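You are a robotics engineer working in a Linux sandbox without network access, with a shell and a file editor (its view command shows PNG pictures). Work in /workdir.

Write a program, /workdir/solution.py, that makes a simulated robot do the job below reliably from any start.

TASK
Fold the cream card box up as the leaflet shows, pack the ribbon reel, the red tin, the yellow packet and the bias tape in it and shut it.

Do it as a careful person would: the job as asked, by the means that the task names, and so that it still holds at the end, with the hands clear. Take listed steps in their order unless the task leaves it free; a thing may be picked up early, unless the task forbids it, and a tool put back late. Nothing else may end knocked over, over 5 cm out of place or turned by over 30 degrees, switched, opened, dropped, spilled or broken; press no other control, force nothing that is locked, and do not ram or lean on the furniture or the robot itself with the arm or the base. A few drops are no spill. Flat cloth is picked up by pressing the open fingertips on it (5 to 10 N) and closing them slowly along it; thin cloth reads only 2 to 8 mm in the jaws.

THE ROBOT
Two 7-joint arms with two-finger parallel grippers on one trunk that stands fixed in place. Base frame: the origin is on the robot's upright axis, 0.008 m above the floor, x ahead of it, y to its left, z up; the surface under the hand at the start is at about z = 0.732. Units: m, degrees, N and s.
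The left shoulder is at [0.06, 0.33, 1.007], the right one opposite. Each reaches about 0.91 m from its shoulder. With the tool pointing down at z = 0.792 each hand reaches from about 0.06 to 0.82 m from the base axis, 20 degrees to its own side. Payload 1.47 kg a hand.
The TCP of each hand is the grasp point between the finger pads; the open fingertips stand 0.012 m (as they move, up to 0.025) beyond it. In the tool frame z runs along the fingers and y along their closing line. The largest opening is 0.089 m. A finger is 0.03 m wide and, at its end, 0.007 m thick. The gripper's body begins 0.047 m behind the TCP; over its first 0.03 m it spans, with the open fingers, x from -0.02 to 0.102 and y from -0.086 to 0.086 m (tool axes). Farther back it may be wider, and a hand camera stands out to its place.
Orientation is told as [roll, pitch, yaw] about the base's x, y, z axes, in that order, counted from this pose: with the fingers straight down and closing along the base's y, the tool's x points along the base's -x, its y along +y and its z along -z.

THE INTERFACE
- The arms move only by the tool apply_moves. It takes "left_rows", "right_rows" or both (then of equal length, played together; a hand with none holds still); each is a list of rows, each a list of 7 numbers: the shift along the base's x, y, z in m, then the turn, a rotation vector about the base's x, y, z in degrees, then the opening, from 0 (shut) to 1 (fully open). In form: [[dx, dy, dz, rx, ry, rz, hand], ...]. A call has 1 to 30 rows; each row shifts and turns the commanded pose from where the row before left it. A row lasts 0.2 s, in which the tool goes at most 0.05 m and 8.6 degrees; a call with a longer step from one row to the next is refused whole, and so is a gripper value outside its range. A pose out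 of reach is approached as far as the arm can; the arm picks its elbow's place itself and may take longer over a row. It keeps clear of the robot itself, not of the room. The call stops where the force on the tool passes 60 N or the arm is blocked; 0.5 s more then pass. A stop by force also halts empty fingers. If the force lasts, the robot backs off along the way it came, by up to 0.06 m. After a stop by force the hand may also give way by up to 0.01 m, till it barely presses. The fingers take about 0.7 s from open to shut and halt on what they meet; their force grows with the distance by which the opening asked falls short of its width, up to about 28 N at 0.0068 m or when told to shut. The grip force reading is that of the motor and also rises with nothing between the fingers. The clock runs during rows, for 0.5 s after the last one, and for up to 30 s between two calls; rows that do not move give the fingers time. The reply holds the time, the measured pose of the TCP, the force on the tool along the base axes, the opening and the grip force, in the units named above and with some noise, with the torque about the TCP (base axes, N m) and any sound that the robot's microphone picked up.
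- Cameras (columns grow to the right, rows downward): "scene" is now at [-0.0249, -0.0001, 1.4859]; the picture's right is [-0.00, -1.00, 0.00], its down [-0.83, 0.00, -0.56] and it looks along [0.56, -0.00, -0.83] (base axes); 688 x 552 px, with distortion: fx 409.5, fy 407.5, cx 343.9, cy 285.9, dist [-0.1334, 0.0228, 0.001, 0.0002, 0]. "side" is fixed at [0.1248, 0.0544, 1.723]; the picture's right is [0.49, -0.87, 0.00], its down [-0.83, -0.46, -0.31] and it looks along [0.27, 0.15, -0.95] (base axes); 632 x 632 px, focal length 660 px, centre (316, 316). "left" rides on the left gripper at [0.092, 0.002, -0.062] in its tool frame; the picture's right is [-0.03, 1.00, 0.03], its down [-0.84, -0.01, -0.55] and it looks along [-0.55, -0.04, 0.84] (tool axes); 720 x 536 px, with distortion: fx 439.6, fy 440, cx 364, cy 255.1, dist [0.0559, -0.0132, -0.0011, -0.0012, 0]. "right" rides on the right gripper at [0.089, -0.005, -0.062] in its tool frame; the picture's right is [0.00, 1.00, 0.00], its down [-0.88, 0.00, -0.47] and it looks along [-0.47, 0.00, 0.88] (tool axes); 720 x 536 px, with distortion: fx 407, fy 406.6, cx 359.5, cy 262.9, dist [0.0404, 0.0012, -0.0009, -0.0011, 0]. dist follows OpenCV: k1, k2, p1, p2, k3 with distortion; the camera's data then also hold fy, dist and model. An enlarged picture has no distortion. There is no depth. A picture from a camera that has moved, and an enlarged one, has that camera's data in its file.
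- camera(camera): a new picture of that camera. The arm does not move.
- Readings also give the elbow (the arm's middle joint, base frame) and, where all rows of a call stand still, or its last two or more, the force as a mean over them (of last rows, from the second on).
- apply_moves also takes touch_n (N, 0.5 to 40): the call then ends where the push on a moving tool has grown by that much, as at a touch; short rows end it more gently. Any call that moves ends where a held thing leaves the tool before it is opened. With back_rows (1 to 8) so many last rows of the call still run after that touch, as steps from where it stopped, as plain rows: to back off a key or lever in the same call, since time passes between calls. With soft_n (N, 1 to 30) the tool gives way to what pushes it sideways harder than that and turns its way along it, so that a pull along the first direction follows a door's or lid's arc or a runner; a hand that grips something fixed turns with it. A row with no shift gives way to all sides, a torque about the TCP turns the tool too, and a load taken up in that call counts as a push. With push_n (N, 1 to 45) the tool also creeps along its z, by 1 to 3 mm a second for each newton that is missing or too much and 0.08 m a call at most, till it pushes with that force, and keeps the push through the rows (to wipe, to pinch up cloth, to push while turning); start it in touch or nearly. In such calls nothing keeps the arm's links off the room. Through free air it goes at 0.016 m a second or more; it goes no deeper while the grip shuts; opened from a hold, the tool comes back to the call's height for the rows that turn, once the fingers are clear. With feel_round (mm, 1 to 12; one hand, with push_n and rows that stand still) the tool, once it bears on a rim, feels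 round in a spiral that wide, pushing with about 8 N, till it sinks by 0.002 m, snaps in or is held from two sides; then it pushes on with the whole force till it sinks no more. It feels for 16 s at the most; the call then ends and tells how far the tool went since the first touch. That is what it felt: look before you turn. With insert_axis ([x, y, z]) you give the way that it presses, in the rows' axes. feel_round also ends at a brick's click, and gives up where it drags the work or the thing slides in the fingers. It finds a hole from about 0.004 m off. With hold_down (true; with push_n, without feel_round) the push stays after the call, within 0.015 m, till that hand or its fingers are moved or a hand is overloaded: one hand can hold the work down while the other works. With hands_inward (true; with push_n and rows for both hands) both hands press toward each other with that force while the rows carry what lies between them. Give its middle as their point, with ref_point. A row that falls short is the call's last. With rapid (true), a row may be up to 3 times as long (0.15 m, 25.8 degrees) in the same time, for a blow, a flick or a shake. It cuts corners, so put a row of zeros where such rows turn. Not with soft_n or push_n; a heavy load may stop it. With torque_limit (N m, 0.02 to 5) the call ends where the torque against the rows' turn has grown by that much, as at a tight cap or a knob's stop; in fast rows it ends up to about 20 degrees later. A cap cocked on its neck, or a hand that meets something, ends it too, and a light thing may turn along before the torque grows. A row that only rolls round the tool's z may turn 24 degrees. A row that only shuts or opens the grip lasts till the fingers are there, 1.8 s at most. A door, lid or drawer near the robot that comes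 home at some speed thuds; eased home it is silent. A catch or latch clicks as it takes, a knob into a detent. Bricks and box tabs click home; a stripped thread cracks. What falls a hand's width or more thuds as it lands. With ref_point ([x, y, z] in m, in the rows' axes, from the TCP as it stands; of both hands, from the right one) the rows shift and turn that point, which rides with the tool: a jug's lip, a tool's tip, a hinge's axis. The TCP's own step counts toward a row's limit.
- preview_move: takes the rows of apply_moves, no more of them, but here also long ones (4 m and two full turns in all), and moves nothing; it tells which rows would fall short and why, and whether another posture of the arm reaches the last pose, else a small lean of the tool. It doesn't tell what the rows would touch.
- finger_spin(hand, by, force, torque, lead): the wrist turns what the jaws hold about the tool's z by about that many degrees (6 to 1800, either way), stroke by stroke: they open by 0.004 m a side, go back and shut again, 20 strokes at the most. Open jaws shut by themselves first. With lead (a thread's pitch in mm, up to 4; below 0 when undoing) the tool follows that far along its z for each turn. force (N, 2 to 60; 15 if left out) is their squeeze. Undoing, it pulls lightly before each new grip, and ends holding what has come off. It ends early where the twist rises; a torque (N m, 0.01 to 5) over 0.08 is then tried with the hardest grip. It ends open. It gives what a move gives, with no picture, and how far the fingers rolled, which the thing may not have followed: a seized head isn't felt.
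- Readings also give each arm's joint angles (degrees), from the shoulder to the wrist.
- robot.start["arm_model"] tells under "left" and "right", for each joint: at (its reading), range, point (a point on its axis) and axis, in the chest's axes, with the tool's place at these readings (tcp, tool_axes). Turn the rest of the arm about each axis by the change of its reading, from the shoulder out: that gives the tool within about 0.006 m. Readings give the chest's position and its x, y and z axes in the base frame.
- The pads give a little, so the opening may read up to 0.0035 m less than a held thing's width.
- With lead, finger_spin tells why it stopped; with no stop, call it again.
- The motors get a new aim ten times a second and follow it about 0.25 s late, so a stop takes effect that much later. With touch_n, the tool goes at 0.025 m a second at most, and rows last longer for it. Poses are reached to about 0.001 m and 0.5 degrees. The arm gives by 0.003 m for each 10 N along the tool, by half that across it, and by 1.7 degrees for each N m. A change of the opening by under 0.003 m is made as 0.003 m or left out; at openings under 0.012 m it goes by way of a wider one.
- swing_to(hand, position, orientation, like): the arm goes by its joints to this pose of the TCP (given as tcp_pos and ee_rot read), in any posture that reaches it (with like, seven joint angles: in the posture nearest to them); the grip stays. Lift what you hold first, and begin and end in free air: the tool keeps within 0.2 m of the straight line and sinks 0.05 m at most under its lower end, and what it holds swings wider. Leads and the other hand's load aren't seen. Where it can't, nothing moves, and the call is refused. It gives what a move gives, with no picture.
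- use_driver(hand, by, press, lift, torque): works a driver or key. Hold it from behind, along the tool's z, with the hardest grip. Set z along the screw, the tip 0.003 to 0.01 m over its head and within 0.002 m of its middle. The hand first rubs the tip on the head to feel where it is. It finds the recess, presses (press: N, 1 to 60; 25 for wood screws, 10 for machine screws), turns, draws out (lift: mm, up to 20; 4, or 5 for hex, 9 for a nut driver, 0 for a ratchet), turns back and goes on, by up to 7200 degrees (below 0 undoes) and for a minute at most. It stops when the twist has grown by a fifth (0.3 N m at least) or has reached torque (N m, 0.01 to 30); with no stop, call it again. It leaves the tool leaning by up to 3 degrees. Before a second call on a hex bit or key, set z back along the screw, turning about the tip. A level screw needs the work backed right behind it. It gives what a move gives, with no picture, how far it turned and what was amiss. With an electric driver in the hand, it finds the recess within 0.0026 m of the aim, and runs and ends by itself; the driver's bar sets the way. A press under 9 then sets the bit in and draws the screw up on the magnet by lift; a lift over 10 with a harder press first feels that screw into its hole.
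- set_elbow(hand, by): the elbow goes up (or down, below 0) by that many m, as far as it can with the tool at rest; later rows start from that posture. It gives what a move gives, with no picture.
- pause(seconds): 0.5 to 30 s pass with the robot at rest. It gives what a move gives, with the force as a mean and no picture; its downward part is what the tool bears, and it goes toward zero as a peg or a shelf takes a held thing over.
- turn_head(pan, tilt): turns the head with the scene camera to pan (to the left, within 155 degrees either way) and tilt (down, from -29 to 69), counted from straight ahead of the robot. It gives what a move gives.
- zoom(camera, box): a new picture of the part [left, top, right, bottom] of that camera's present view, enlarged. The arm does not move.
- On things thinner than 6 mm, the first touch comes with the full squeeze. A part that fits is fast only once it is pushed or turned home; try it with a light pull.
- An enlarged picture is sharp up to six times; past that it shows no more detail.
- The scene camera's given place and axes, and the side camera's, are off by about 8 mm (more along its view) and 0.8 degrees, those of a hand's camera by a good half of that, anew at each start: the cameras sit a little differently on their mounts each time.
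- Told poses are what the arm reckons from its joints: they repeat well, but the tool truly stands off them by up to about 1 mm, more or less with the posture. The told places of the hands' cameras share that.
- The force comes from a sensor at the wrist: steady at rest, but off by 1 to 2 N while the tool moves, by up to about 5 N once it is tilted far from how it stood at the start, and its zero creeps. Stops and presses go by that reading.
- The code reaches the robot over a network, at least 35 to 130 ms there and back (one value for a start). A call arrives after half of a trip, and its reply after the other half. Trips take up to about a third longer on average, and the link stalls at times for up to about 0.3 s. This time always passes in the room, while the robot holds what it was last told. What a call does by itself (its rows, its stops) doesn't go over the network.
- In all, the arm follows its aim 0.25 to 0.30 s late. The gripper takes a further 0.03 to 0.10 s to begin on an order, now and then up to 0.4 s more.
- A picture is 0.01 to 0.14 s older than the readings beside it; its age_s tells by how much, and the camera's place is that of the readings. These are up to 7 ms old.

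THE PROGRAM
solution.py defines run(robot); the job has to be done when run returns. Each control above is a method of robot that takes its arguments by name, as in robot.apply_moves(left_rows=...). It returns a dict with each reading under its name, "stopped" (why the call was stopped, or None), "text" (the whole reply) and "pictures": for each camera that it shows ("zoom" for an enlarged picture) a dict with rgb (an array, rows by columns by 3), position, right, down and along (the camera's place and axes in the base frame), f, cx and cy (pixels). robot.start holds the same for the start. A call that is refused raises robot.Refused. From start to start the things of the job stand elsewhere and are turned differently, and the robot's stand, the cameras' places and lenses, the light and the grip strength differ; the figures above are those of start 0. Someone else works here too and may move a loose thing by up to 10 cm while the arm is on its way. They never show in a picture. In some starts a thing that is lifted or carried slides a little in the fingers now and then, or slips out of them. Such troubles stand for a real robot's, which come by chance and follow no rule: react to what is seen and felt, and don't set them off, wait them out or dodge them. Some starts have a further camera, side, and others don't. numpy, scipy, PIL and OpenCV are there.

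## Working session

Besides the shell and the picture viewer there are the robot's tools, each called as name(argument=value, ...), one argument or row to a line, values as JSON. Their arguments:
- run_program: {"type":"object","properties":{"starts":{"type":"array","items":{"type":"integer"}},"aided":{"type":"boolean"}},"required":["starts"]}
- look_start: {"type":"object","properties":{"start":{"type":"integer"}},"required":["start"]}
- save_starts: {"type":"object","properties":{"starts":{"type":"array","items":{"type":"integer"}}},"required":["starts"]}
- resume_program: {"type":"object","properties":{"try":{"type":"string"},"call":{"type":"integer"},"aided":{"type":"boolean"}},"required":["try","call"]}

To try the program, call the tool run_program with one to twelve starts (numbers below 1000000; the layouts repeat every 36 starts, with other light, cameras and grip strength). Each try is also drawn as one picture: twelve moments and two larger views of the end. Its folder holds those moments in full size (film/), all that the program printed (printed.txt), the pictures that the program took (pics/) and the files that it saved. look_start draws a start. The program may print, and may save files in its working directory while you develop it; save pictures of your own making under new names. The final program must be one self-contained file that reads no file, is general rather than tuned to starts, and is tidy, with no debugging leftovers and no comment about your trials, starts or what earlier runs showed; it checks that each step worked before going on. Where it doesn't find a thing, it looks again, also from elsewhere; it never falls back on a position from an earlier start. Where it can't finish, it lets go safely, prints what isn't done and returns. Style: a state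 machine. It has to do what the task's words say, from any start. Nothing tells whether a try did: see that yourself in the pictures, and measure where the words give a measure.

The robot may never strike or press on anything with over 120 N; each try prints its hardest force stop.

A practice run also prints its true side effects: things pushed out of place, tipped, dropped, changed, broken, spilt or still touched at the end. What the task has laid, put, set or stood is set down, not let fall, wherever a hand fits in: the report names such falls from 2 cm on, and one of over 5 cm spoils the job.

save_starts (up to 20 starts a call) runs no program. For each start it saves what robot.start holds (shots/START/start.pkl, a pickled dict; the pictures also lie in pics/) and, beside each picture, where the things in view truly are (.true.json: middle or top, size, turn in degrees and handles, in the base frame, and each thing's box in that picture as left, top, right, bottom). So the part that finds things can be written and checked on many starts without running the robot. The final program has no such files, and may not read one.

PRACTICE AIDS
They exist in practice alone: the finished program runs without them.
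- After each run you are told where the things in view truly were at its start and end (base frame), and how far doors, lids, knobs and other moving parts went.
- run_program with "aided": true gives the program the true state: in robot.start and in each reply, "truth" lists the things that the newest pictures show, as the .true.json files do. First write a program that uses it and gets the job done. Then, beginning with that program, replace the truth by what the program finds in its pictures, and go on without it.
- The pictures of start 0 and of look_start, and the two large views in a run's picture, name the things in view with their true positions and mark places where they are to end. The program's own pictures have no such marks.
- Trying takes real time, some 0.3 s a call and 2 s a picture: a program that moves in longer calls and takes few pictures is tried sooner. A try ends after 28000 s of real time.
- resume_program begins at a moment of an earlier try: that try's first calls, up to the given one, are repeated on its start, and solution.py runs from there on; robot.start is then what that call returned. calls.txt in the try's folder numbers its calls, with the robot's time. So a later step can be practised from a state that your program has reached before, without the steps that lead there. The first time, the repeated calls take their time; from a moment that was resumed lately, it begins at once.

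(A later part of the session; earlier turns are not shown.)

```bash
cd /workdir && cat src/f_job.py; cat dev/trace.py; cat build.sh lg.sh lastn.sh
```

```text
# ---------------------------------------------------------------- the job

WALL_TOP = 57
EAR_SPLAY = -13
SET_TIME = 8
CREASE_TORQUE = 210
SLOTS = {REEL: (28, 40), TAPE: (-39, 33), TIN: (-33, -37), PACKET: (37, -31)}


class State(Enum):
    SURVEY = "finding the blank and the items"
    PLACE_BLANK = "laying the blank within reach"
    SIDES = "folding up the sides"
    BACK_EARS = "folding in the back ears"
    FRONT_EARS = "folding in the front ears"
    FRONT_WALL = "folding up the front wall"
    INNER_WALL = "rolling the inner wall into its slots"
    PLACE_TRAY = "bringing the lid within reach"
    WINGS = "folding up the lid's wings"
    FLAP = "folding up the lid's flap"
    PACK = "packing the items"
    SHUT = "shutting the lid"
    DONE = "done"


class Job:
    """The state machine: each state's method does a step, checks it and names the next state."""

    def __init__(self, robot):
        self.arms = Arms(robot)
        self.bench = Bench(self.arms)
        self.seats = {}
        self.effort = 1.0

    @property
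    def box(self):
        return self.bench.box

    def run(self, state=State.SURVEY):
        setbacks, upset = Counter(), False
        while state is not State.DONE:
            try:
                if upset:
                    self.recover(state)
                self.effort = 1 + 0.15 * min(setbacks[state], 2)
                state, upset = getattr(self, state.name.lower())(), False
            except Setback as setback:
                print(f"Setback in {state.value}: {setback}.")
                setbacks[state] += 1
                upset = True
                if setbacks[state] > (8 if state is State.PACK else 4):
                    return self.give_up(state)
        print("The box is folded, packed and shut.")

    def recover(self, state):
        self.let_go()
        if state is State.SURVEY:
            self.bench.turn_head()
        else:
            self.bench.find_again()

    def give_up(self, state):
        with contextlib.suppress(Setback):
            self.let_go()
        states = list(State)
        print("Not done:", ", ".join(left.value for left in states[states.index(state):-1]) + ".")

    def let_go(self):
        """Set down what is held, take the load off the box and draw the hands up and apart."""
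        if self.arms.carrying:
            self.set_down(self.arms.aim[RIGHT].position[2] - self.box.z)
        for hand in HANDS:
            self.unload(hand)
        for hand in HANDS:
            above = self.arms.aim[hand].no_lower_than(self.box.z + 220)
            self.arms.move(hand, [above.shifted(20 * heading(self.box.yaw + FACING[hand]))], pace=20)
            self.arms.resync(hand)

    # ------------------------------------------------------------ shared moves

    def travel(self, hand, goal):
        self.arms.travel(hand, goal, self.box.z + CLEAR_HEIGHT)

    def against(self, hand, pose, force):
        return self.arms.against(hand, pose, self.box.vector(force))

    def force(self, hand):
        return self.arms.force(hand) @ turn(UP, self.box.yaw)

    def hold(self, hand, v, lean, load, height=CARD):
        """Pin the box down with shut fingers on its middle line, leaning away from the other hand."""
        tip = Tip(self.box, FACING[hand], SHUT, lean * heading(FACING[hand]))
        seat = tip.at((0, v, height + 13 * sin(lean)))
        self.travel(hand, seat.shifted(5 * UP))
        self.seats[hand] = seat
        self.arms.move(hand, [self.against(hand, seat, (0, 0, load / 2))], pace=5, settle=2)
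        self.brace(hand, (0, 0, load))

    def brace(self, hand, force):
        """Press on the seat, ready for the sideways push of the other hand."""
        if abs(self.arms.pose(hand).position[2] - self.seats[hand].position[2]) > 4:
            raise Setback("the holding hand is not on the box")
        self.arms.bear(hand, self.box.vector(force))

    def unload(self, hand):
        if hand in self.seats:
            self.arms.move(hand, [self.seats.pop(hand)], pace=5, settle=2)

    def pin(self, hand, v, lean, load, watch):
        """Hold the box with one hand while the other watches that it is where it should be."""
        self.bench.locate(OTHER[hand], watch)
        aimed_at = self.box.point((0, v, 0))
        self.hold(hand, v, lean, load)
        self.bench.locate(OTHER[hand], watch)
        if span(self.box.point((0, v, 0)) - aimed_at) > 8:
            raise Setback("the box moved before it was held")

    def withdraw(self, hand, v):
        self.unload(hand)
        self.travel(hand, Tip(self.box, FACING[hand]).at((0, v, CLEAR_HEIGHT)))

    # ------------------------------------------------------------ folding

    def pry(self, hand, pad, hinge, outward, length, angle):
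        """Push a pad on a flat panel's edge, toward its crease, and swing it up by friction.

        The crease then keeps the edge high enough for a finger to get under it.
        Where the pad slips off, it pushes harder.
        """
        def at(radius, height, push=0, support=0):
            return self.against(hand, pad.at(hinge + radius * outward + height * UP),
                                push * outward + support * UP)

        def swung(a):
            bend = min(a / 15, 1) * CREASE_TORQUE / length
            return at((length - 1) * cos(a), base + (length - 1) * sin(a),
                      extra + squeeze * cos(a) + bend * sin(a), squeeze * sin(a) - bend * cos(a))

        self.travel(hand, at(length + 6, 5))
        for squeeze, load in ((16, 42), (19, 46), (22, 50)):
            self.brace(OTHER[hand], load * UP - 0.45 * squeeze * outward)
            extra, approach = 0, [at(length + 6, 0, 0, 4), at(length + 2, 0, 1, 4)]
            for path in (approach, []):
                self.arms.move(hand, path + [at(length - 1, 0, squeeze + extra, 3)], pace=3, settle=2)
                extra += np.clip(squeeze - self.force(hand) @ outward, -5, 5)
            base = pad.where(self.arms.pose(hand))[2]
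            self.arms.move(hand, [swung(a) for a in range(0, angle + 1, 4)])
            lifted = self.force(hand) @ outward > 2
            self.arms.move(hand, [at((length + 3) * cos(0.8 * angle), (length + 3) * sin(0.8 * angle)),
                                  at(length + 6, length * sin(0.4 * angle))])
            if lifted:
                return
        raise Setback("the pad slips off the card's edge")

    def fold_up(self, name, along, length, overfold=None):
        """Stand a panel up with the left hand.  An overfold (angle, force) makes it stay upright."""
        panel = PANELS[name]
        outward = heading(panel.outward)
        facing = 0 if panel.outward == 90 else 90
        hinge = np.array([*panel.hinge, 0]) + along * heading(facing)
        pad = Tip(self.box, facing, OPEN, 3 * outward, OPEN / 2 * sin(facing - panel.outward))
        pitch = 15 * heading(facing) if overfold else UPRIGHT
        lever = length - 12

        def at(radius, height, pitched=0):
            return pad.at(hinge + radius * outward + height * UP, lean=pad.lean + pitched * pitch)

        def on_face(a, gap=0):
            return at(lever * cos(a) + 1.5 * sin(a), 1.5 + gap + lever * sin(a) - 1.5 * cos(a), 1)

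        if self.bench.folds.get(name, 0) < 15:
            self.pry(LEFT, pad, hinge, outward, length, 48)
        else:
            self.travel(LEFT, at(length + 6, 15))
        self.arms.move(LEFT, [at(length + 5, length * sin(18) - 12)]
                       + [at((length - 6) * cos(a), (length - 6) * sin(a) - 10) for a in (20, 30, 40)]
                       + [at(length * cos(a) - 3, length * sin(a) - 10.5, (a - 40) / 50)
                          for a in range(50, 91, 10)], settle=2)
        if self.force(LEFT) @ outward < 1.8:
            raise Setback("the panel did not come up")
        if overfold:
            top, press = overfold
            self.arms.move(LEFT, [self.against(LEFT, on_face(a), np.interp(a, (133, top), (5, press * self.effort))
                                               * (sin(a) * outward - cos(a) * UP))
                                  for a in (100, 110, 120, 128, *np.linspace(134, top, 4))], settle=2)
            self.arms.call("pause", seconds=SET_TIME)
            self.arms.move(LEFT, [on_face(a, 2) for a in range(top, 59, -10)])
        else:
            self.arms.move(LEFT, [at(length, 35)])

    def fold_ear(self, hand, su, sv):
        """Sweep an ear round its corner and pinch it against its side, so that it stays in.

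        That makes the side sag, so the outer finger stands it upright again.
        """
        tip = Tip(self.box, FACING[hand])

        def at(inward, beyond, opening, height=22):
            return tip.at((su * (86.5 - inward), sv * (78.2 + beyond), height), opening=opening)

        self.travel(hand, at(-52, 55, SHUT, 9))
        self.arms.move(hand, [at(44 * sin(a) - 14, 44 * cos(a) + 16, SHUT, 9 + 8 * sin(a))
                              for a in range(0, 79, 13)], pace=10, settle=2)
        self.arms.move(hand, [at(20, 25, 20), at(10, 25, 40)] + [at(0, 25, 60)] * 3 + [at(0, -30, 60)],
                       pace=10, settle=2)
        self.arms.move(hand, [at(0, -30, opening) for opening in (45, 30, 20, 12)], settle=2)
        self.arms.move(hand, [at(0, -30, opening) for opening in (30, 45, 60, 80, 80)]
                       + [at(36, -30, 80, 40), at(40, -30, 80, 40)], pace=8, settle=2)
        self.arms.move(hand, [at(34, -30, 80, 42), at(34, -30, 80, 100)], pace=20)

    def survey(self):
        self.bench.survey()
        return State.PLACE_BLANK

    def place_blank(self):
        place = self.make_room(TRAY_STAGE, LID_STAGE)
        if place != self.box:
            self.withdraw(RIGHT, -200)
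            self.bench.locate(LEFT, 130)
            self.carry_blank(place)
            self.bench.locate(LEFT, 130)
            self.check_place(place)
        return State.SIDES

    def sides(self):
        self.withdraw(RIGHT, -200)
        self.pin(RIGHT, -30, 25, 42, watch=130)
        for su in (FAR, NEAR):
            if self.bench.folds.get(("side", su), 0) < 80:
                self.fold_up(("side", su), 38, 53.2, overfold=(146, 17))
                self.bench.folds.update({("ear", su, sv): EAR_SPLAY for sv in (BACK, FRONT)})
                self.bench.check_fold(("side", su), 80, LEFT, 130)
        return State.BACK_EARS

    def back_ears(self):
        if RIGHT not in self.seats:
            self.pin(RIGHT, -30, 25, 42, watch=130)
        self.fold_ears(LEFT, BACK)
        self.withdraw(RIGHT, -200)
        return State.FRONT_EARS

    def front_ears(self):
        self.hold_for_front()
        self.fold_ears(RIGHT, FRONT)
        return State.FRONT_WALL

    def fold_ears(self, hand, sv):
        for su in (FAR, NEAR):
            if self.bench.folds.get(("ear", su, sv), 0) < 80:
                self.fold_ear(hand, su, sv)
                self.bench.check_fold(("ear", su, sv), 80, hand, 130 * sv)

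    def hold_for_front(self):
        if LEFT not in self.seats:
            self.pin(LEFT, 45, 20, 40, watch=-130)

    def front_wall(self):
        """Raise the front wall; it is too long to pry, so its last panel is pried first."""
        self.hold_for_front()
        outward = heading(-90)
        pad = Tip(self.box, 0, OPEN, 3 * outward, OPEN / 2)

        def at(radius, angle, drop):
            return pad.at((0, -81.5 - radius * cos(angle), radius * sin(angle) - drop))

        self.pry(RIGHT, pad, 138 * outward, outward, 54.2, 56)
        self.arms.move(RIGHT, [at(116, 0, -2)] * 2 + [at(103, a, 12) for a in range(10, 81, 5)], settle=2)
        if self.force(RIGHT) @ outward < 1:
            raise Setback("the front wall did not come up")
        self.arms.move(RIGHT, [at(116, a, 0) for a in (60, 45, 30)])
        self.bench.folds.update(front=35, rim=10, inner=10)
        return State.INNER_WALL

    def inner_wall(self):
        """Push the wall upright, roll its inner part over the ears and press till the tabs click.

        The open hand is canted: its low finger does the rolling and keeps the
        wall in, while its high finger comes down on the rim.
        """
        self.hold_for_front()
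        low_finger = Tip(self.box, -99, OPEN, 32 * heading(171), 48)

        def at(v, height, push=0, press=0):
            return self.against(RIGHT, low_finger.at((-8, v, height)), (0, push, press))

        def rolling(angle):
            radius = np.interp(angle, (90, 165), (37, 47))
            return at(-64.5 + radius * sin(angle), 61 + radius * cos(angle) + 3 * sin(angle))

        clicks = self.arms.clicks
        self.travel(RIGHT, at(-205, 45))
        self.arms.move(RIGHT, [at(-98 - 97 * cos(a), 3 + 97 * sin(a)) for a in range(40, 91, 10)]
                       + [at(-98 + 44 * sin(a), 57.5 + 44 * cos(a)) for a in range(15, 61, 15)], pace=10)
        self.arms.move(RIGHT, [at(-40, 71.5), at(-22, 69.5)], pace=6, settle=1)
        self.arms.move(RIGHT, [at(-26.5, 68.5)], settle=2)
        self.brace(LEFT, (0, -7, 40))
        self.arms.move(RIGHT, [rolling(a) for a in range(90, 166, 5)], pace=4)
        for push in (10, 14, 18):
            self.arms.move(RIGHT, [at(-60, 13, push)], pace=2, settle=10)
            self.arms.move(RIGHT, [at(-60, 10, push - 1, 10), at(-60, 8, push - 3, 32), at(-60, 7, push - 7, 44)],
                           pace=2, settle=10)
            if self.arms.clicks - clicks >= 2:
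                break
        self.arms.move(RIGHT, [at(-59, 9), at(-55, 20), at(-50, 70)], pace=5)
        if self.arms.clicks - clicks < 2:
            raise Setback("the tabs did not click into their slots")
        self.bench.folds.update(front=90, rim=90, inner=90)
        self.withdraw(LEFT, 200)
        return State.PLACE_TRAY

    def place_tray(self):
        place = self.make_room(LID_STAGE)
        if place != self.box:
            self.bench.locate(RIGHT, -130)
            self.draw_tray(place)
            self.bench.locate(RIGHT, -130)
            self.check_place(place)
        return State.WINGS

    def wings(self):
        self.pin(RIGHT, 168, 25, 38, watch=310)
        for su in (FAR, NEAR):
            if self.bench.folds.get(("wing", su), 0) < 85:
                self.fold_up(("wing", su), 238, 45, overfold=(151, 5))
                self.bench.check_fold(("wing", su), 85, LEFT, 310)
        self.unload(RIGHT)
        return State.FLAP

    def flap(self):
        """The flap is left springy, so that it will bear on the front wall and keep the lid shut."""
        self.pin(RIGHT, 146, 25, 38, watch=310)
        self.fold_up("flap", 0, 45)
        self.bench.folds["flap"] = 45
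        self.bench.locate(LEFT, 310)
        self.withdraw(RIGHT, -100)
        return State.PACK

    # ------------------------------------------------------------ moving the box

    def make_room(self, *stages):
        """Choose the box's place for the first stage, and park the items that are in its way."""
        bench, moves, start = self.bench, [], self.box
< truncated lines 345-394 >
...ip, opening=40))
        self.arms.move(RIGHT, [tip.at(grip)], settle=4)
        if self.arms.pose(RIGHT).opening < 6.5:
            self.arms.move(RIGHT, [tip.at(grip, opening=40)], settle=2)
            raise Setback("the front wall is not in the fingers")
        self.arms.move(RIGHT, [tip.at(grip, frame=box) for box in self.way_to(place)], settle=1)
        self.bench.box = place
        self.arms.move(RIGHT, [tip.at(grip, frame=place, opening=40)], settle=2)

    # ------------------------------------------------------------ moving the items

    def plan_grasp(self, name):
        bench = self.bench
        return choose_grasp(bench.items[name], bench.others(name), bench.room, bench.from_walls)

    def pick(self, name):
        """Look at an item from close by, till it is seen to stay put, and take it."""
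        bench = self.bench
        view = bench.view_from(RIGHT, bench.items[name].centre + 120 * UP, self.plan_grasp(name).facing)
        for _ in range(4):
            if name not in bench.measure_items(view):
                bench.spot_items(bench.overview(), [name])
            item, grasp = bench.items[name], self.plan_grasp(name)
            tip = Tip(Frame(*item.centre, grasp.facing), 0, grasp.width, grasp.pitch * heading(0))
            low = tip.at((0, 0, 4 + 15 * abs(sin(grasp.pitch))))._replace(opening=grasp.opening)
            self.travel(RIGHT, low.shifted(60 * UP))
            view = bench.view(RIGHT)
            if name in bench.measure_items(view) and span(bench.items[name].centre - item.centre) < 4:
                break
        else:
            raise Setback(f"the {name} cannot be seen from close by")
        self.arms.move(RIGHT, [low.shifted(25 * UP)], pace=20)
        if self.arms.move(RIGHT, [low], pace=5, touch_n=5):
            raise Setback(f"the fingers met something beside the {name}")
        # The packet would crush in a hard grip, and the jaws make small steps only from wider open.
        for opening in grasp.width - np.arange(4, 12, 1.5):
            self.arms.move(RIGHT, [low._replace(opening=opening + slack) for slack in (4, 4, 4, 0)], settle=3)
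            if self.arms.grip(RIGHT) > 3.5:
                self.arms.carrying = True
                return tip, tip.where(low)
        self.arms.move(RIGHT, [low], settle=2)
        raise Setback(f"the {name} is not in the fingers")

    def carry(self, name, goal):
        """Carry the held item low, but over the box's walls, to above a goal, and set it down."""
        start, path = self.arms.aim[RIGHT], []
        goal = goal._replace(opening=start.opening)
        for pose in [start] * 2 + self.arms.track(RIGHT, [goal], 20, 8):
            over_box = "front" in self.bench.folds and outside([(90, -85, 335)], self.box, pose.position) < 95
            path.append(pose.shifted(UP * (WALL_TOP + 12 if over_box else 32)))
        self.arms.move(RIGHT, path, pace=20, settle=1)
        if self.arms.grip(RIGHT) < 1:
            raise Setback(f"the {name} slipped out of the fingers")
        self.set_down(path[-1].position[2] - goal.position[2] + 4)

    def set_down(self, depth):
        """Lower the held item till it stands on something, and open just enough to leave it."""
        aim = self.arms.aim[RIGHT]
        self.arms.carrying = False
        if self.arms.grip(RIGHT) >= 1:
            self.arms.move(RIGHT, [aim.shifted(-depth * UP)], pace=5, touch_n=4)
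            loose = self.arms.aim[RIGHT]._replace(opening=self.arms.pose(RIGHT).opening + 9)
            self.arms.move(RIGHT, [loose], settle=3)
            self.arms.move(RIGHT, [loose.shifted(70 * UP)], pace=20)

    def park(self, name, clear):
        bench = self.bench
        tip, grip = self.pick(name)
        item = bench.items[name]
        spot = choose_parking(item, bench.others(name), bench.room, clear)
        spin = 0
        if name not in ROUND:
            spin = wrap(bearing(spot - SHOULDER[RIGHT]) - 90 - item.yaw, 180)
        self.carry(name, tip.at(grip, frame=Frame(*spot, tip.frame.yaw + spin)))
        bench.items[name] = item._replace(centre=spot, yaw=item.yaw + spin)

    def is_packed(self, name):
        return outside([(70, -58, 62)], self.box, self.bench.items[name].centre) == 0

    def pack(self):
        """Move one item; the state comes again till a look into the box shows all four."""
        bench = self.bench
        seen = bench.measure_items(bench.locate(RIGHT, -60))
        unsure = [name for name in SLOTS if self.is_packed(name) and name not in seen]
        if unsure:
            bench.spot_items(bench.overview(), unsure)
        name = next((name for name in SLOTS if not self.is_packed(name)), None)
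        if name is None:
            return State.SHUT
        grasp = self.plan_grasp(name)
        if grasp.pitch or grasp.width > bench.items[name].width:
            self.park(name, clearance(LID_STAGE, self.box, self.box, WORKSPACE.xy))
        else:
            tip, grip = self.pick(name)
            slot = Frame(*self.box.point((*SLOTS[name], CARD)), self.box.yaw + FACING[RIGHT])
            self.carry(name, tip.at(grip, frame=slot))
            bench.items[name] = bench.items[name]._replace(centre=np.array(slot[:3]), yaw=slot.yaw)
        return State.PACK

    # ------------------------------------------------------------ shutting

    def shut(self):
        """The left hand swings the lid over and lowers it while the right tucks the flap in."""
        self.bench.locate(LEFT, 310)
        self.hold(RIGHT, -67, 38, 22, height=WALL_TOP)
        self.swing_lid()
        self.tuck_flap()
        self.press_lid()
        self.bench.view_from(RIGHT, self.box.point((0, -130, 150)), self.box.yaw + FACING[RIGHT])
        self.bench.overview()
        return State.DONE

    def lid_finger(self, v, height, lean):
        """Pose for the outer face of the left hand's leading finger."""
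        return Tip(self.box, 0, OPEN, lean * heading(90), 51).at((0, v, height))

    def on_lid(self, along, slope, lean=25, hinge=82):
        return self.lid_finger(hinge - along * cos(slope) + 1.5 * sin(slope),
                               54.3 + along * sin(slope) + 1.5 * cos(slope), lean)

    def swing_lid(self):
        """Push back wall and lid upright by the flap, then slide onto the lid and tip it forward."""
        def under_flap(wall, lid, flap, along):
            lid, flap = wall + lid, wall + lid + flap
            return self.lid_finger(
                81.6 + 52.9 * cos(wall) + 153.2 * cos(lid) + along * cos(flap) + 1.5 * sin(flap),
                1.5 + 52.9 * sin(wall) + 153.2 * sin(lid) + along * sin(flap) - 1.5 * cos(flap), 20)

        def on_arc(radius, slope, lean):
            return self.lid_finger(82 - radius * cos(slope), 54.4 + radius * sin(slope), lean)

        self.travel(LEFT, self.lid_finger(335, 14, 20))
        self.arms.move(LEFT, [self.lid_finger(312, 14, 20)]
                       + [under_flap(a, min(a, 12), 52, 20) for a in (2, 5, 10, 15, 20, 25, 30)])
        self.arms.move(LEFT, [under_flap(a, 15, 60, 18) for a in range(35, 86, 5)], settle=3)
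        self.arms.move(LEFT, [on_arc(164, *step) for step in ((70, 27), (65, 34), (60, 41), (56, 48), (53, 55))],
                       settle=2)
        self.arms.move(LEFT, [on_arc(134, 52, 53)], pace=10, settle=1)
        self.arms.move(LEFT, [self.on_lid(*step) for step in
                              ((128, 50, 45), (114, 49, 38), (100, 47, 31), (84, 45), (84, 42), (84, 38))], settle=3)
        if np.linalg.norm(self.force(LEFT)) > 8:
            raise Setback("the lid is caught on a wall")

    def tuck_flap(self):
        """The left hand straddles the back corner, which frees the right to push the flap in."""
        holder = Tip(self.box, FACING[RIGHT], SHUT, 38 * heading(FACING[RIGHT]))

        def straddle(lean):
            return Tip(self.box, 0, OPEN, lean * heading(90), -OPEN / 2).at((0, 92, 44))

        def pusher(v, height):
            return holder.at((0, v, height), lean=UPRIGHT)

        self.unload(RIGHT)
        self.arms.move(RIGHT, [holder.at((0, -69, 72)), holder.at((0, -150, 72))])
        self.arms.move(LEFT, [self.on_lid(84, 32, hinge=85), self.on_lid(85, 26, hinge=88), straddle(25)],
                       pace=5, settle=3)
        self.arms.move(RIGHT, [pusher(-135, 68)])
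        self.arms.move(RIGHT, [pusher(-113, 68), pusher(-95, 58), pusher(-79, 58)], pace=5, settle=2)
        self.arms.move(LEFT, [straddle(13)], swivel=1, settle=2)
        self.arms.move(RIGHT, [pusher(-165, 70)])
        self.arms.move(LEFT, [straddle(16).shifted(self.box.vector((0, 8, 16))), self.lid_finger(120, 150, 20),
                              self.lid_finger(200, 250, 0)])

    def press_lid(self):
        tip = Tip(self.box, FACING[RIGHT])
        self.travel(RIGHT, tip.at((0, -50, 80)))
        self.arms.move(RIGHT, [tip.at((0, -50, WALL_TOP - 3))], pace=5, settle=10)
        self.arms.move(RIGHT, [tip.at((0, -50, CLEAR_HEIGHT))])


def run(robot):
    Job(robot).run()


# ======== development tracing (not part of the final program)
import sys, pickle, traceback, time
np.set_printoptions(precision=1, suppress=True, linewidth=200)
_NAMES=dict(zip(['right side','left side','right front ear','left front ear','right back ear','left back ear','front wall','wall top','inner wall','back wall','lid','right lid wing','left lid wing','lid flap'],'Sr Sl EFr EFl EBr EBl F T I B L Wr Wl Fl'.split()))
_T={}; _prev={}; _V=[]; _job=[None]; _n=[0]
def _f(a,p=0): return ','.join('%.*f'%(p,x) for x in a)
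_call=Arms.call
def _traced(self,control,**kw):
    r=_call(self,control,**kw); _n[0]+=1; job=_job[0]
    tr=r.get('truth') or []
    for t in tr if isinstance(tr,list) else tr['things']: _T[t['name']]=t
    st=[f for f in traceback.extract_stack()[:-1] if f.name not in('move','move_both','<listcomp>','play','view')]
    o='%d %s:%d %s'%(_n[0],st[-1].name,st[-1].lineno,'' if control=='apply_moves' else control)
    for h in HANDS:
        if h+'_rows' in kw or control=='pause':
            p=self.pose(h); o+=' %s(%s) w%.1f F(%s)'%(h[0],_f(job.box.local(p.position+p.axes[:,2]*tip_length(p.opening)),1),p.opening,_f(job.force(h),1))
            if self.grip(h)>1 and 20<p.opening<85: o+=' g%.1f'%self.grip(h)
    for n,k in _NAMES.items():
        t=_T.get('cream card box '+n)
        if t and abs(t['now']-_prev.get(k,0))>1.5: o+=' %s=%.0f'%(k,t['now']); _prev[k]=t['now']
    t=_T.get('cream card box')
    if t:
        e=np.r_[job.box.local(1000*np.array(t['centre']))[:2],wrap(t['yaw']-job.box.yaw,180),t['tilt']]
        if abs(e-_prev.get('e',0)).max()>.9: o+=' box(%s)'%_f(e,1); _prev['e']=e
    for l in r['text'].split('\n'):
        if l.startswith(('stopped','heard')) or 'out of reach' in l: o+=' !touch' if 'as much as' in l else ' !!'+l[:140]
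    print(o)
    for k,p in (r.get('pictures') or {}).items():
        _V.append(dict(n=_n[0],cam=kw['camera'],pic={**p,'rgb':cv2.imencode('.png',p['rgb'])[1]},truth=dict(_T),box=tuple(job.box),folds=dict(job.bench.folds),where=[f.name for f in st[-4:]]))
    return r
Arms.call=_traced
def _spy(name,fmt):
    g=globals()[name]
    def w(*a,**k):
        r=g(*a,**k); print('  #',name,fmt(r)); return r
    globals()[name]=w
def _sb(r):
    t=_T.get('cream card box'); e=' err(%s)'%_f(np.r_[r.box.local(1000*np.array(t['centre']))[:2],wrap(t['yaw']-r.box.yaw,180)],1) if t else ''
    return '%s n%d share %.2f doubt %.1f%s'%(_f(r.box,1),len(r.match.points),r.match.share,r.doubt,e)
_spy('sight_box',_sb); _spy('calibrate',lambda r:_f([*r[0],r[1]],2)); _spy('choose_place',_f); _mf=measure_fold; _spy('measure_fold',lambda r:'%d (%.2f/%.2f)'%(r,getattr(measure_fold,'score',0),getattr(measure_fold,'med',0)))
_mi=Bench.measure_items
def _measure(self,view):
    seen=_mi(self,view); o=''
    for n in seen:
        it=self.items[n]; t=_T.get(n); o+=' %s(%s|%.0fx%.0f%s)'%(n.split()[1],_f(self.box.local(it.centre)[:2]),it.length,it.width,' e%.0f'%span(it.centre-1000*np.array(t['centre'])) if t else '')
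    print('  # items',o); return seen
Bench.measure_items=_measure
for _s in list(State)[:-1]:
    def _mk(name):
        g=getattr(Job,name)
        def w(self): print('==',name,'call',_n[0],'t',self.arms.readings['time_s']); _save(self,name); return g(self)
        return w
    setattr(Job,_s.name.lower(),_mk(_s.name.lower()))
_S={}
def _save(job,name):
    b=job.bench
    _S[_n[0]]=dict(state=name,box=tuple(map(float,b.box)),folds=dict(b.folds),items={n:(i.centre.tolist(),*map(float,i[2:])) for n,i in b.items.items()},cams={k:(c.mount.tolist(),None if c.white is None else c.white.tolist(),None if c.white is None else float(c.table_blue)) for k,c in b.cameras.items()},
        room=None if b.room is None else cv2.imencode('.png',(b.room>0).astype(np.uint8))[1].tobytes(),aim={h:[np.array(x).tolist() for x in p] for h,p in job.arms.aim.items()},seats={h:[np.array(x).tolist() for x in p] for h,p in job.seats.items()})
RESUME=None; STOP=None
def run(robot):
    sys.stdout=open('log.txt','w',buffering=1)
    job=_job[0]=Job(robot); state=State.SURVEY
    if RESUME:
        R=RESUME; b=job.bench; state=State[R['state'].upper()]; b.box=Frame(*R['box']); b.folds=R['folds']; _n[0]=R['n']
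        b.items={n:Item(n,np.array(v[0]),*v[1:]) for n,v in R['items'].items()}
        for k,(m,w,t) in R['cams'].items():
            c=b.cameras[k]=Camera(1); c.mount=np.array(m); c.white=np.array(w,np.float32); c.table_blue=t
        b.room=WORKSPACE.distance(cv2.imdecode(np.frombuffer(R['room'],np.uint8),0)==0)
        P=lambda v:Pose(np.array(v[0]),v[1],np.array(v[2]),v[3])
        job.arms.aim={h:P(v) for h,v in R['aim'].items()}; job.seats={h:P(v) for h,v in R['seats'].items()}
    if STOP: setattr(Job,STOP,lambda self:State.DONE)
    try: job.run(state)
    except Exception: traceback.print_exc(file=sys.stdout)
    print('END',' '.join('%s=%.0f'%(k,_T['cream card box '+n]['now']) for n,k in _NAMES.items() if 'cream card box '+n in _T))
    pickle.dump(dict(views=_V,states=_S),open('D.pkl','wb'))
def ONCE():
    def r(self,state): raise RuntimeError('no retry')
    Job.recover=r
#!/bin/bash
# build.sh [final] | build.sh [resume RUN CALL] [extra python]
cd /workdir; cat src/*.py > solution.py
[ "$1" = final ] && exit
cat dev/trace.py >> solution.py
if [ "$1" = resume ]; then python3 -c "
import pickle; S=pickle.load(open('runs/$2/D.pkl','rb'))['states']; print('RESUME=',repr({**S[$3],'n':$3}))" >> solution.py; shift 3; fi
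echo "$1" >> solution.py; python3 -c "import solution"
#!/bin/bash
# lg.sh [run dir|-] [from regex] [lines]: condensed log
cd /workdir; D=runs/$1; [ -d "$D" -a -n "$1" ] || D=$(ls -d runs/* | tail -1); echo $D
sed -n "/${2:-.}/,\$p" $D/log.txt | grep -vE "^[0-9]+ (travel|view_from|stand_aside|rise|overview):[0-9]+ [^=!b]*$|^    |^  File" | cut -c1-170 | head -${3:-100}
#!/bin/bash
cd /workdir; date; N=$(ls runs | tail -1 | cut -d_ -f1); for D in runs/${N}_*; do echo == $D $(wc -l < $D/calls.txt) calls; grep -E "${1:-.}" $D/log.txt; done
```

```bash
cd /workdir && sed -n 338,400p src/f_job.py; ls runs | tail -20; for s in 10 27 14; do D=$(ls -d runs/063_*$s* | head -1); echo $D; grep -E "calibrate|sight_box|Setback" $D/log.txt | head -14; done
```

```text
        return State.PACK

    # ------------------------------------------------------------ moving the box

    def make_room(self, *stages):
        """Choose the box's place for the first stage, and park the items that are in its way."""
        bench, moves, start = self.bench, [], self.box
        for stage in stages:
            place = choose_place(stage, start, bench.room, bench.items.values())
            moves.append((stage, start, place))
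            start = place
        clear = np.min([clearance(*move, WORKSPACE.xy) for move in moves], axis=0)
        for name in SLOTS:
            item = bench.items[name]
            if clearance(*moves[0], item.centre) < item.length / 2 + 8:
                self.arms.stand_aside(LEFT)
                self.park(name, clear)
        return moves[0][2]

    def way_to(self, place):
        steps = max(span(np.subtract(place, self.box)) / 8, abs(place.yaw - self.box.yaw) / 2, 1)
        return [self.box.toward(place, share) for share in np.linspace(0, 1, int(steps) + 2)[1:]]

    def check_place(self, place):
        if span(np.subtract(place, self.box)) > 15 or abs(place.yaw - self.box.yaw) > 5:
            raise Setback("the box did not follow the hand")

    def carry_blank(self, place):
        """Clamp the flat blank lightly between a pad of each hand, edge to edge, and slide it."""
        edges = {LEFT: np.array([-123, 138.1, 0]), RIGHT: np.array([-83, -192.2, 0])}
        outward = {hand: heading(FACING[hand]) for hand in HANDS}
        pads = {hand: Tip(self.box, 0, OPEN, 3 * outward[hand], -OPEN / 2 * outward[hand][1]) for hand in HANDS}

        def play(steps, **options):
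            self.arms.move_both({hand: [
                self.arms.against(hand, pads[hand].at(edges[hand] + gap * outward[hand] + height * UP, frame=box),
                                  box.vector(push * outward[hand] + support * UP))
                for box, gap, height, push, support in steps] for hand in HANDS}, **options)

        for hand in HANDS:
            self.travel(hand, pads[hand].at(edges[hand] + 5 * outward[hand] + 6 * UP))
        play([(self.box, 5, 0, 0, 3), (self.box, 2, 0, 1, 3), (self.box, -0.5, 0, 6, 2)], pace=3, settle=3)
        for _ in range(2):
            edges = {hand: pads[hand].where(self.arms.pose(hand)) for hand in HANDS}
            play([(self.box, 0, 1.2, 5.5, 0)], settle=3)
        way = self.way_to(place)
        for first in range(0, len(way), 6):
            if min(self.force(hand) @ outward[hand] for hand in HANDS) < 1.5:
                raise Setback("the blank is not between the pads")
            play([(box, 0, 0.5, 5.5, 0) for box in way[first:first + 6]], settle=2)
            self.bench.box = way[first:first + 6][-1]
        play([(place, 0, 0.5, 0, 0), (place, 4, 0.5, 0, 0), (place, 5, 12, 0, 0)], pace=4)

    def draw_tray(self, place):
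        """Take the tray by its front wall and slide it."""
        tip, grip = Tip(self.box, 0, 6), (0, -78, 35)
        self.travel(RIGHT, tip.at(grip, opening=40))
        self.arms.move(RIGHT, [tip.at(grip)], settle=4)
        if self.arms.pose(RIGHT).opening < 6.5:
            self.arms.move(RIGHT, [tip.at(grip, opening=40)], settle=2)
            raise Setback("the front wall is not in the fingers")
        self.arms.move(RIGHT, [tip.at(grip, frame=box) for box in self.way_to(place)], settle=1)
        self.bench.box = place
058_start33
059_start10
059_start14
059_start16
059_start21
059_start22
059_start27
059_start3
059_start33
060_start10
061_start3
062_start3
063_start10
063_start14
063_start15
063_start16
063_start27
063_start3
063_start33
063_start7
runs/063_start10
  # sight_box 557.8,152.0,732.0,19.5 n192 share 0.56 doubt 0.6 err(-17.4,-10.8,-1.5)
  # sight_box 559.7,138.5,732.0,17.6 n130 share 0.39 doubt 0.5 err(-14.8,2.1,0.4)
  # sight_box 531.4,154.2,732.0,15.1 n96 share 0.49 doubt 1.6 err(8.3,-21.1,2.9)
  # sight_box 548.0,98.5,732.0,18.2 n134 share 0.48 doubt 1.4 err(8.8,36.6,-0.2)
  # calibrate 548.88,127.65,742.15,18.06,1.98
  # calibrate 548.63,128.66,745.74,18.22,1.29
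  # calibrate 547.60,131.59,745.74,18.33,0.58
  # sight_box 547.9,142.7,745.7,19.1 n188 share 0.72 doubt 0.6 err(-4.0,-5.7,-1.1)
Setback in laying the blank within reach: the blank is not between the pads.
runs/063_start27
  # sight_box 532.8,152.0,732.0,-78.8 n154 share 0.46 doubt 0.6 err(11.4,-9.2,-0.2)
  # sight_box 558.4,151.5,732.0,-79.0 n157 share 0.47 doubt 1.7 err(6.1,-34.2,-0.0)
  # sight_box 537.2,148.6,732.0,-79.0 n96 share 0.60 doubt 1.2 err(7.3,-12.8,0.0)
  # sight_box 501.0,138.8,732.0,-78.8 n158 share 0.60 doubt 1.6 err(4.6,24.6,-0.2)
  # calibrate 521.52,141.09,734.21,-79.28,1.53
  # calibrate 522.33,140.05,745.84,-79.05,1.34
  # calibrate 522.62,139.63,745.84,-78.98,0.66
  # sight_box 532.1,135.3,745.8,-78.7 n131 share 0.54 doubt 0.9 err(-3.9,-5.4,-0.3)
Setback in laying the blank within reach: the blank is not between the pads.
runs/063_start14
  # sight_box 380.7,35.6,732.0,-3.8 n289 share 0.85 doubt 0.8 err(-2.0,4.3,-0.2)
  # sight_box 386.7,48.7,732.0,-5.3 n108 share 0.45 doubt 0.8 err(-6.9,-9.4,1.3)
  # sight_box 375.4,54.1,732.0,-3.5 n116 share 0.57 doubt 0.8 err(4.4,-13.8,-0.5)
  # sight_box 371.5,16.8,732.0,-3.6 n134 share 0.48 doubt 1.6 err(6.1,23.6,-0.4)
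  # calibrate 376.72,34.49,736.13,-3.96,1.77
  # calibrate 377.58,36.05,744.04,-3.88,1.16
  # calibrate 377.59,37.24,744.04,-3.93,0.75
  # sight_box 386.7,35.4,744.0,-3.7 n140 share 0.52 doubt 1.0 err(-7.0,4.2,-0.3)
  # sight_box 358.6,48.2,744.0,6.0 n143 share 0.53 doubt 1.3 err(-6.9,7.6,-1.0)
  # sight_box 358.8,48.5,744.0,5.9 n139 share 0.51 doubt 1.4 err(-7.1,7.2,-0.9)
  # sight_box 357.0,64.0,744.0,6.0 n114 share 0.44 doubt 0.8 err(-6.9,-8.3,-1.0)
Setback in folding up the sides: the box moved before it was held.
```

```bash
cd /workdir && cat dev/ld.py dev/show.py dev/tloc.py dev/ed.py
```

```text
import sys,pickle,cv2,numpy as np
sys.path.insert(0,'/workdir')
import glob
src=''.join(open(f).read() for f in sorted(glob.glob('/workdir/src/*.py')))
exec(compile(src,'src','exec'))
np.set_printoptions(precision=1,suppress=True,linewidth=200)
def load(run):
    D=pickle.load(open(f'/workdir/runs/{run}/D.pkl','rb'))
    S=D['states'][max(D['states'])]; cams={}
    for k,(m,w,t) in S['cams'].items():
        c=cams[k]=Camera(1); c.mount=np.array(m); c.white=None if w is None else np.array(w,np.float32); c.table_blue=t
    for v in D['views']:
        v['pic']['rgb']=cv2.imdecode(v['pic']['rgb'],1); v['view']=View(cams[v['cam']],v['pic']); v['box']=Frame(*v['box'])
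    return D['views'],S
exec(open('/workdir/dev/ld.py').read())
from PIL import Image
# show.py run:n ...  (n = -1 for the last)
ims=[]
for a in sys.argv[1:]:
    run,n=a.split(':'); n=int(n); V,S=load(run); v=V[n] if n<0 else [v for v in V if v['n']>=n][0]; view=v['view']
    rgb=v['pic']['rgb'].copy(); h,w=rgb.shape[:2]; px=np.dstack(np.meshgrid(np.arange(w),np.arange(h))).astype(float)
    card,table=view.card_and_table(px); seg=np.dstack([card*255,card*255,table*255]).astype(np.uint8)
    p,_=view.silhouette(v['box'],v['folds']); m=view.match(v['box'],v['folds'],6)
    for q in view.project(v['box'].point(p)): cv2.circle(rgb,tuple(map(int,q)),1,(255,0,0),-1)
    for q in m.found: cv2.circle(rgb,tuple(map(int,q)),2,(0,255,0),-1)
    print(a,v['n'],view.camera.white,view.camera.table_blue,m.share)
    ims.append(np.hstack([cv2.resize(i,(600,447),interpolation=cv2.INTER_AREA) for i in(rgb,seg)]))
Image.fromarray(np.vstack(ims)).save('/workdir/m.png')
exec(open('/workdir/dev/ld.py').read())
from multiprocessing import Pool
pat=sys.argv[1]; D=float(sys.argv[2])
def one(d):
    run=d.split('/')[-2]; V,S=load(run); out=[]; rng=np.random.default_rng(0)
    for v in V:
        if 'locate' not in v['where']: continue
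        t=v['truth']['cream card box']; f=dict(v['folds'])
        for su in(1,-1):
            if f.get(('side',su)):
                for sv in(1,-1): f.setdefault(('ear',su,sv),-13)
        g=Frame(*(v['box']+np.r_[D*rng.uniform(.3,1)*heading(rng.uniform(0,360)),D*.15*rng.uniform(-1,1)]))
        r=sight_box(v['view'],g,f,110,21); e=np.r_[r.box.local(1000*np.array(t['centre']))[:2],wrap(t['yaw']-r.box.yaw,180)]
        out.append((run,v['n'],v['where'][0],len(r.match.points),r.match.share,r.doubt,e))
    return out
R=sum(Pool(8).map(one,sorted(glob.glob(f'/workdir/runs/{pat}/D.pkl'))),[])
for r in R:
    if abs(r[-1]).max()>2.2 or r[4]<.3 or r[5]>2: print(*r[:4],'%.2f %.1f'%r[4:6],r[6])
print(len(R),np.median([abs(r[-1]) for r in R],0))
def ed(f,*pairs):
    import glob
    p=glob.glob(f'/workdir/src/{f}*.py')[0] if len(f)==1 else f; s=open(p).read()
    for a,b in zip(pairs[::2],pairs[1::2]):
        assert s.count(a)==1,(s.count(a),a)
        s=s.replace(a,b)
    open(p,'w').write(s)
def between(f,a,b,new):
    import glob
    p=glob.glob(f'/workdir/src/{f}*.py')[0] if len(f)==1 else f; s=open(p).read()
    assert s.count(a)==1,(s.count(a),a); i=s.index(a); j=s.index(b,i+1)
    open(p,'w').write(s[:i]+new+s[j:])
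```

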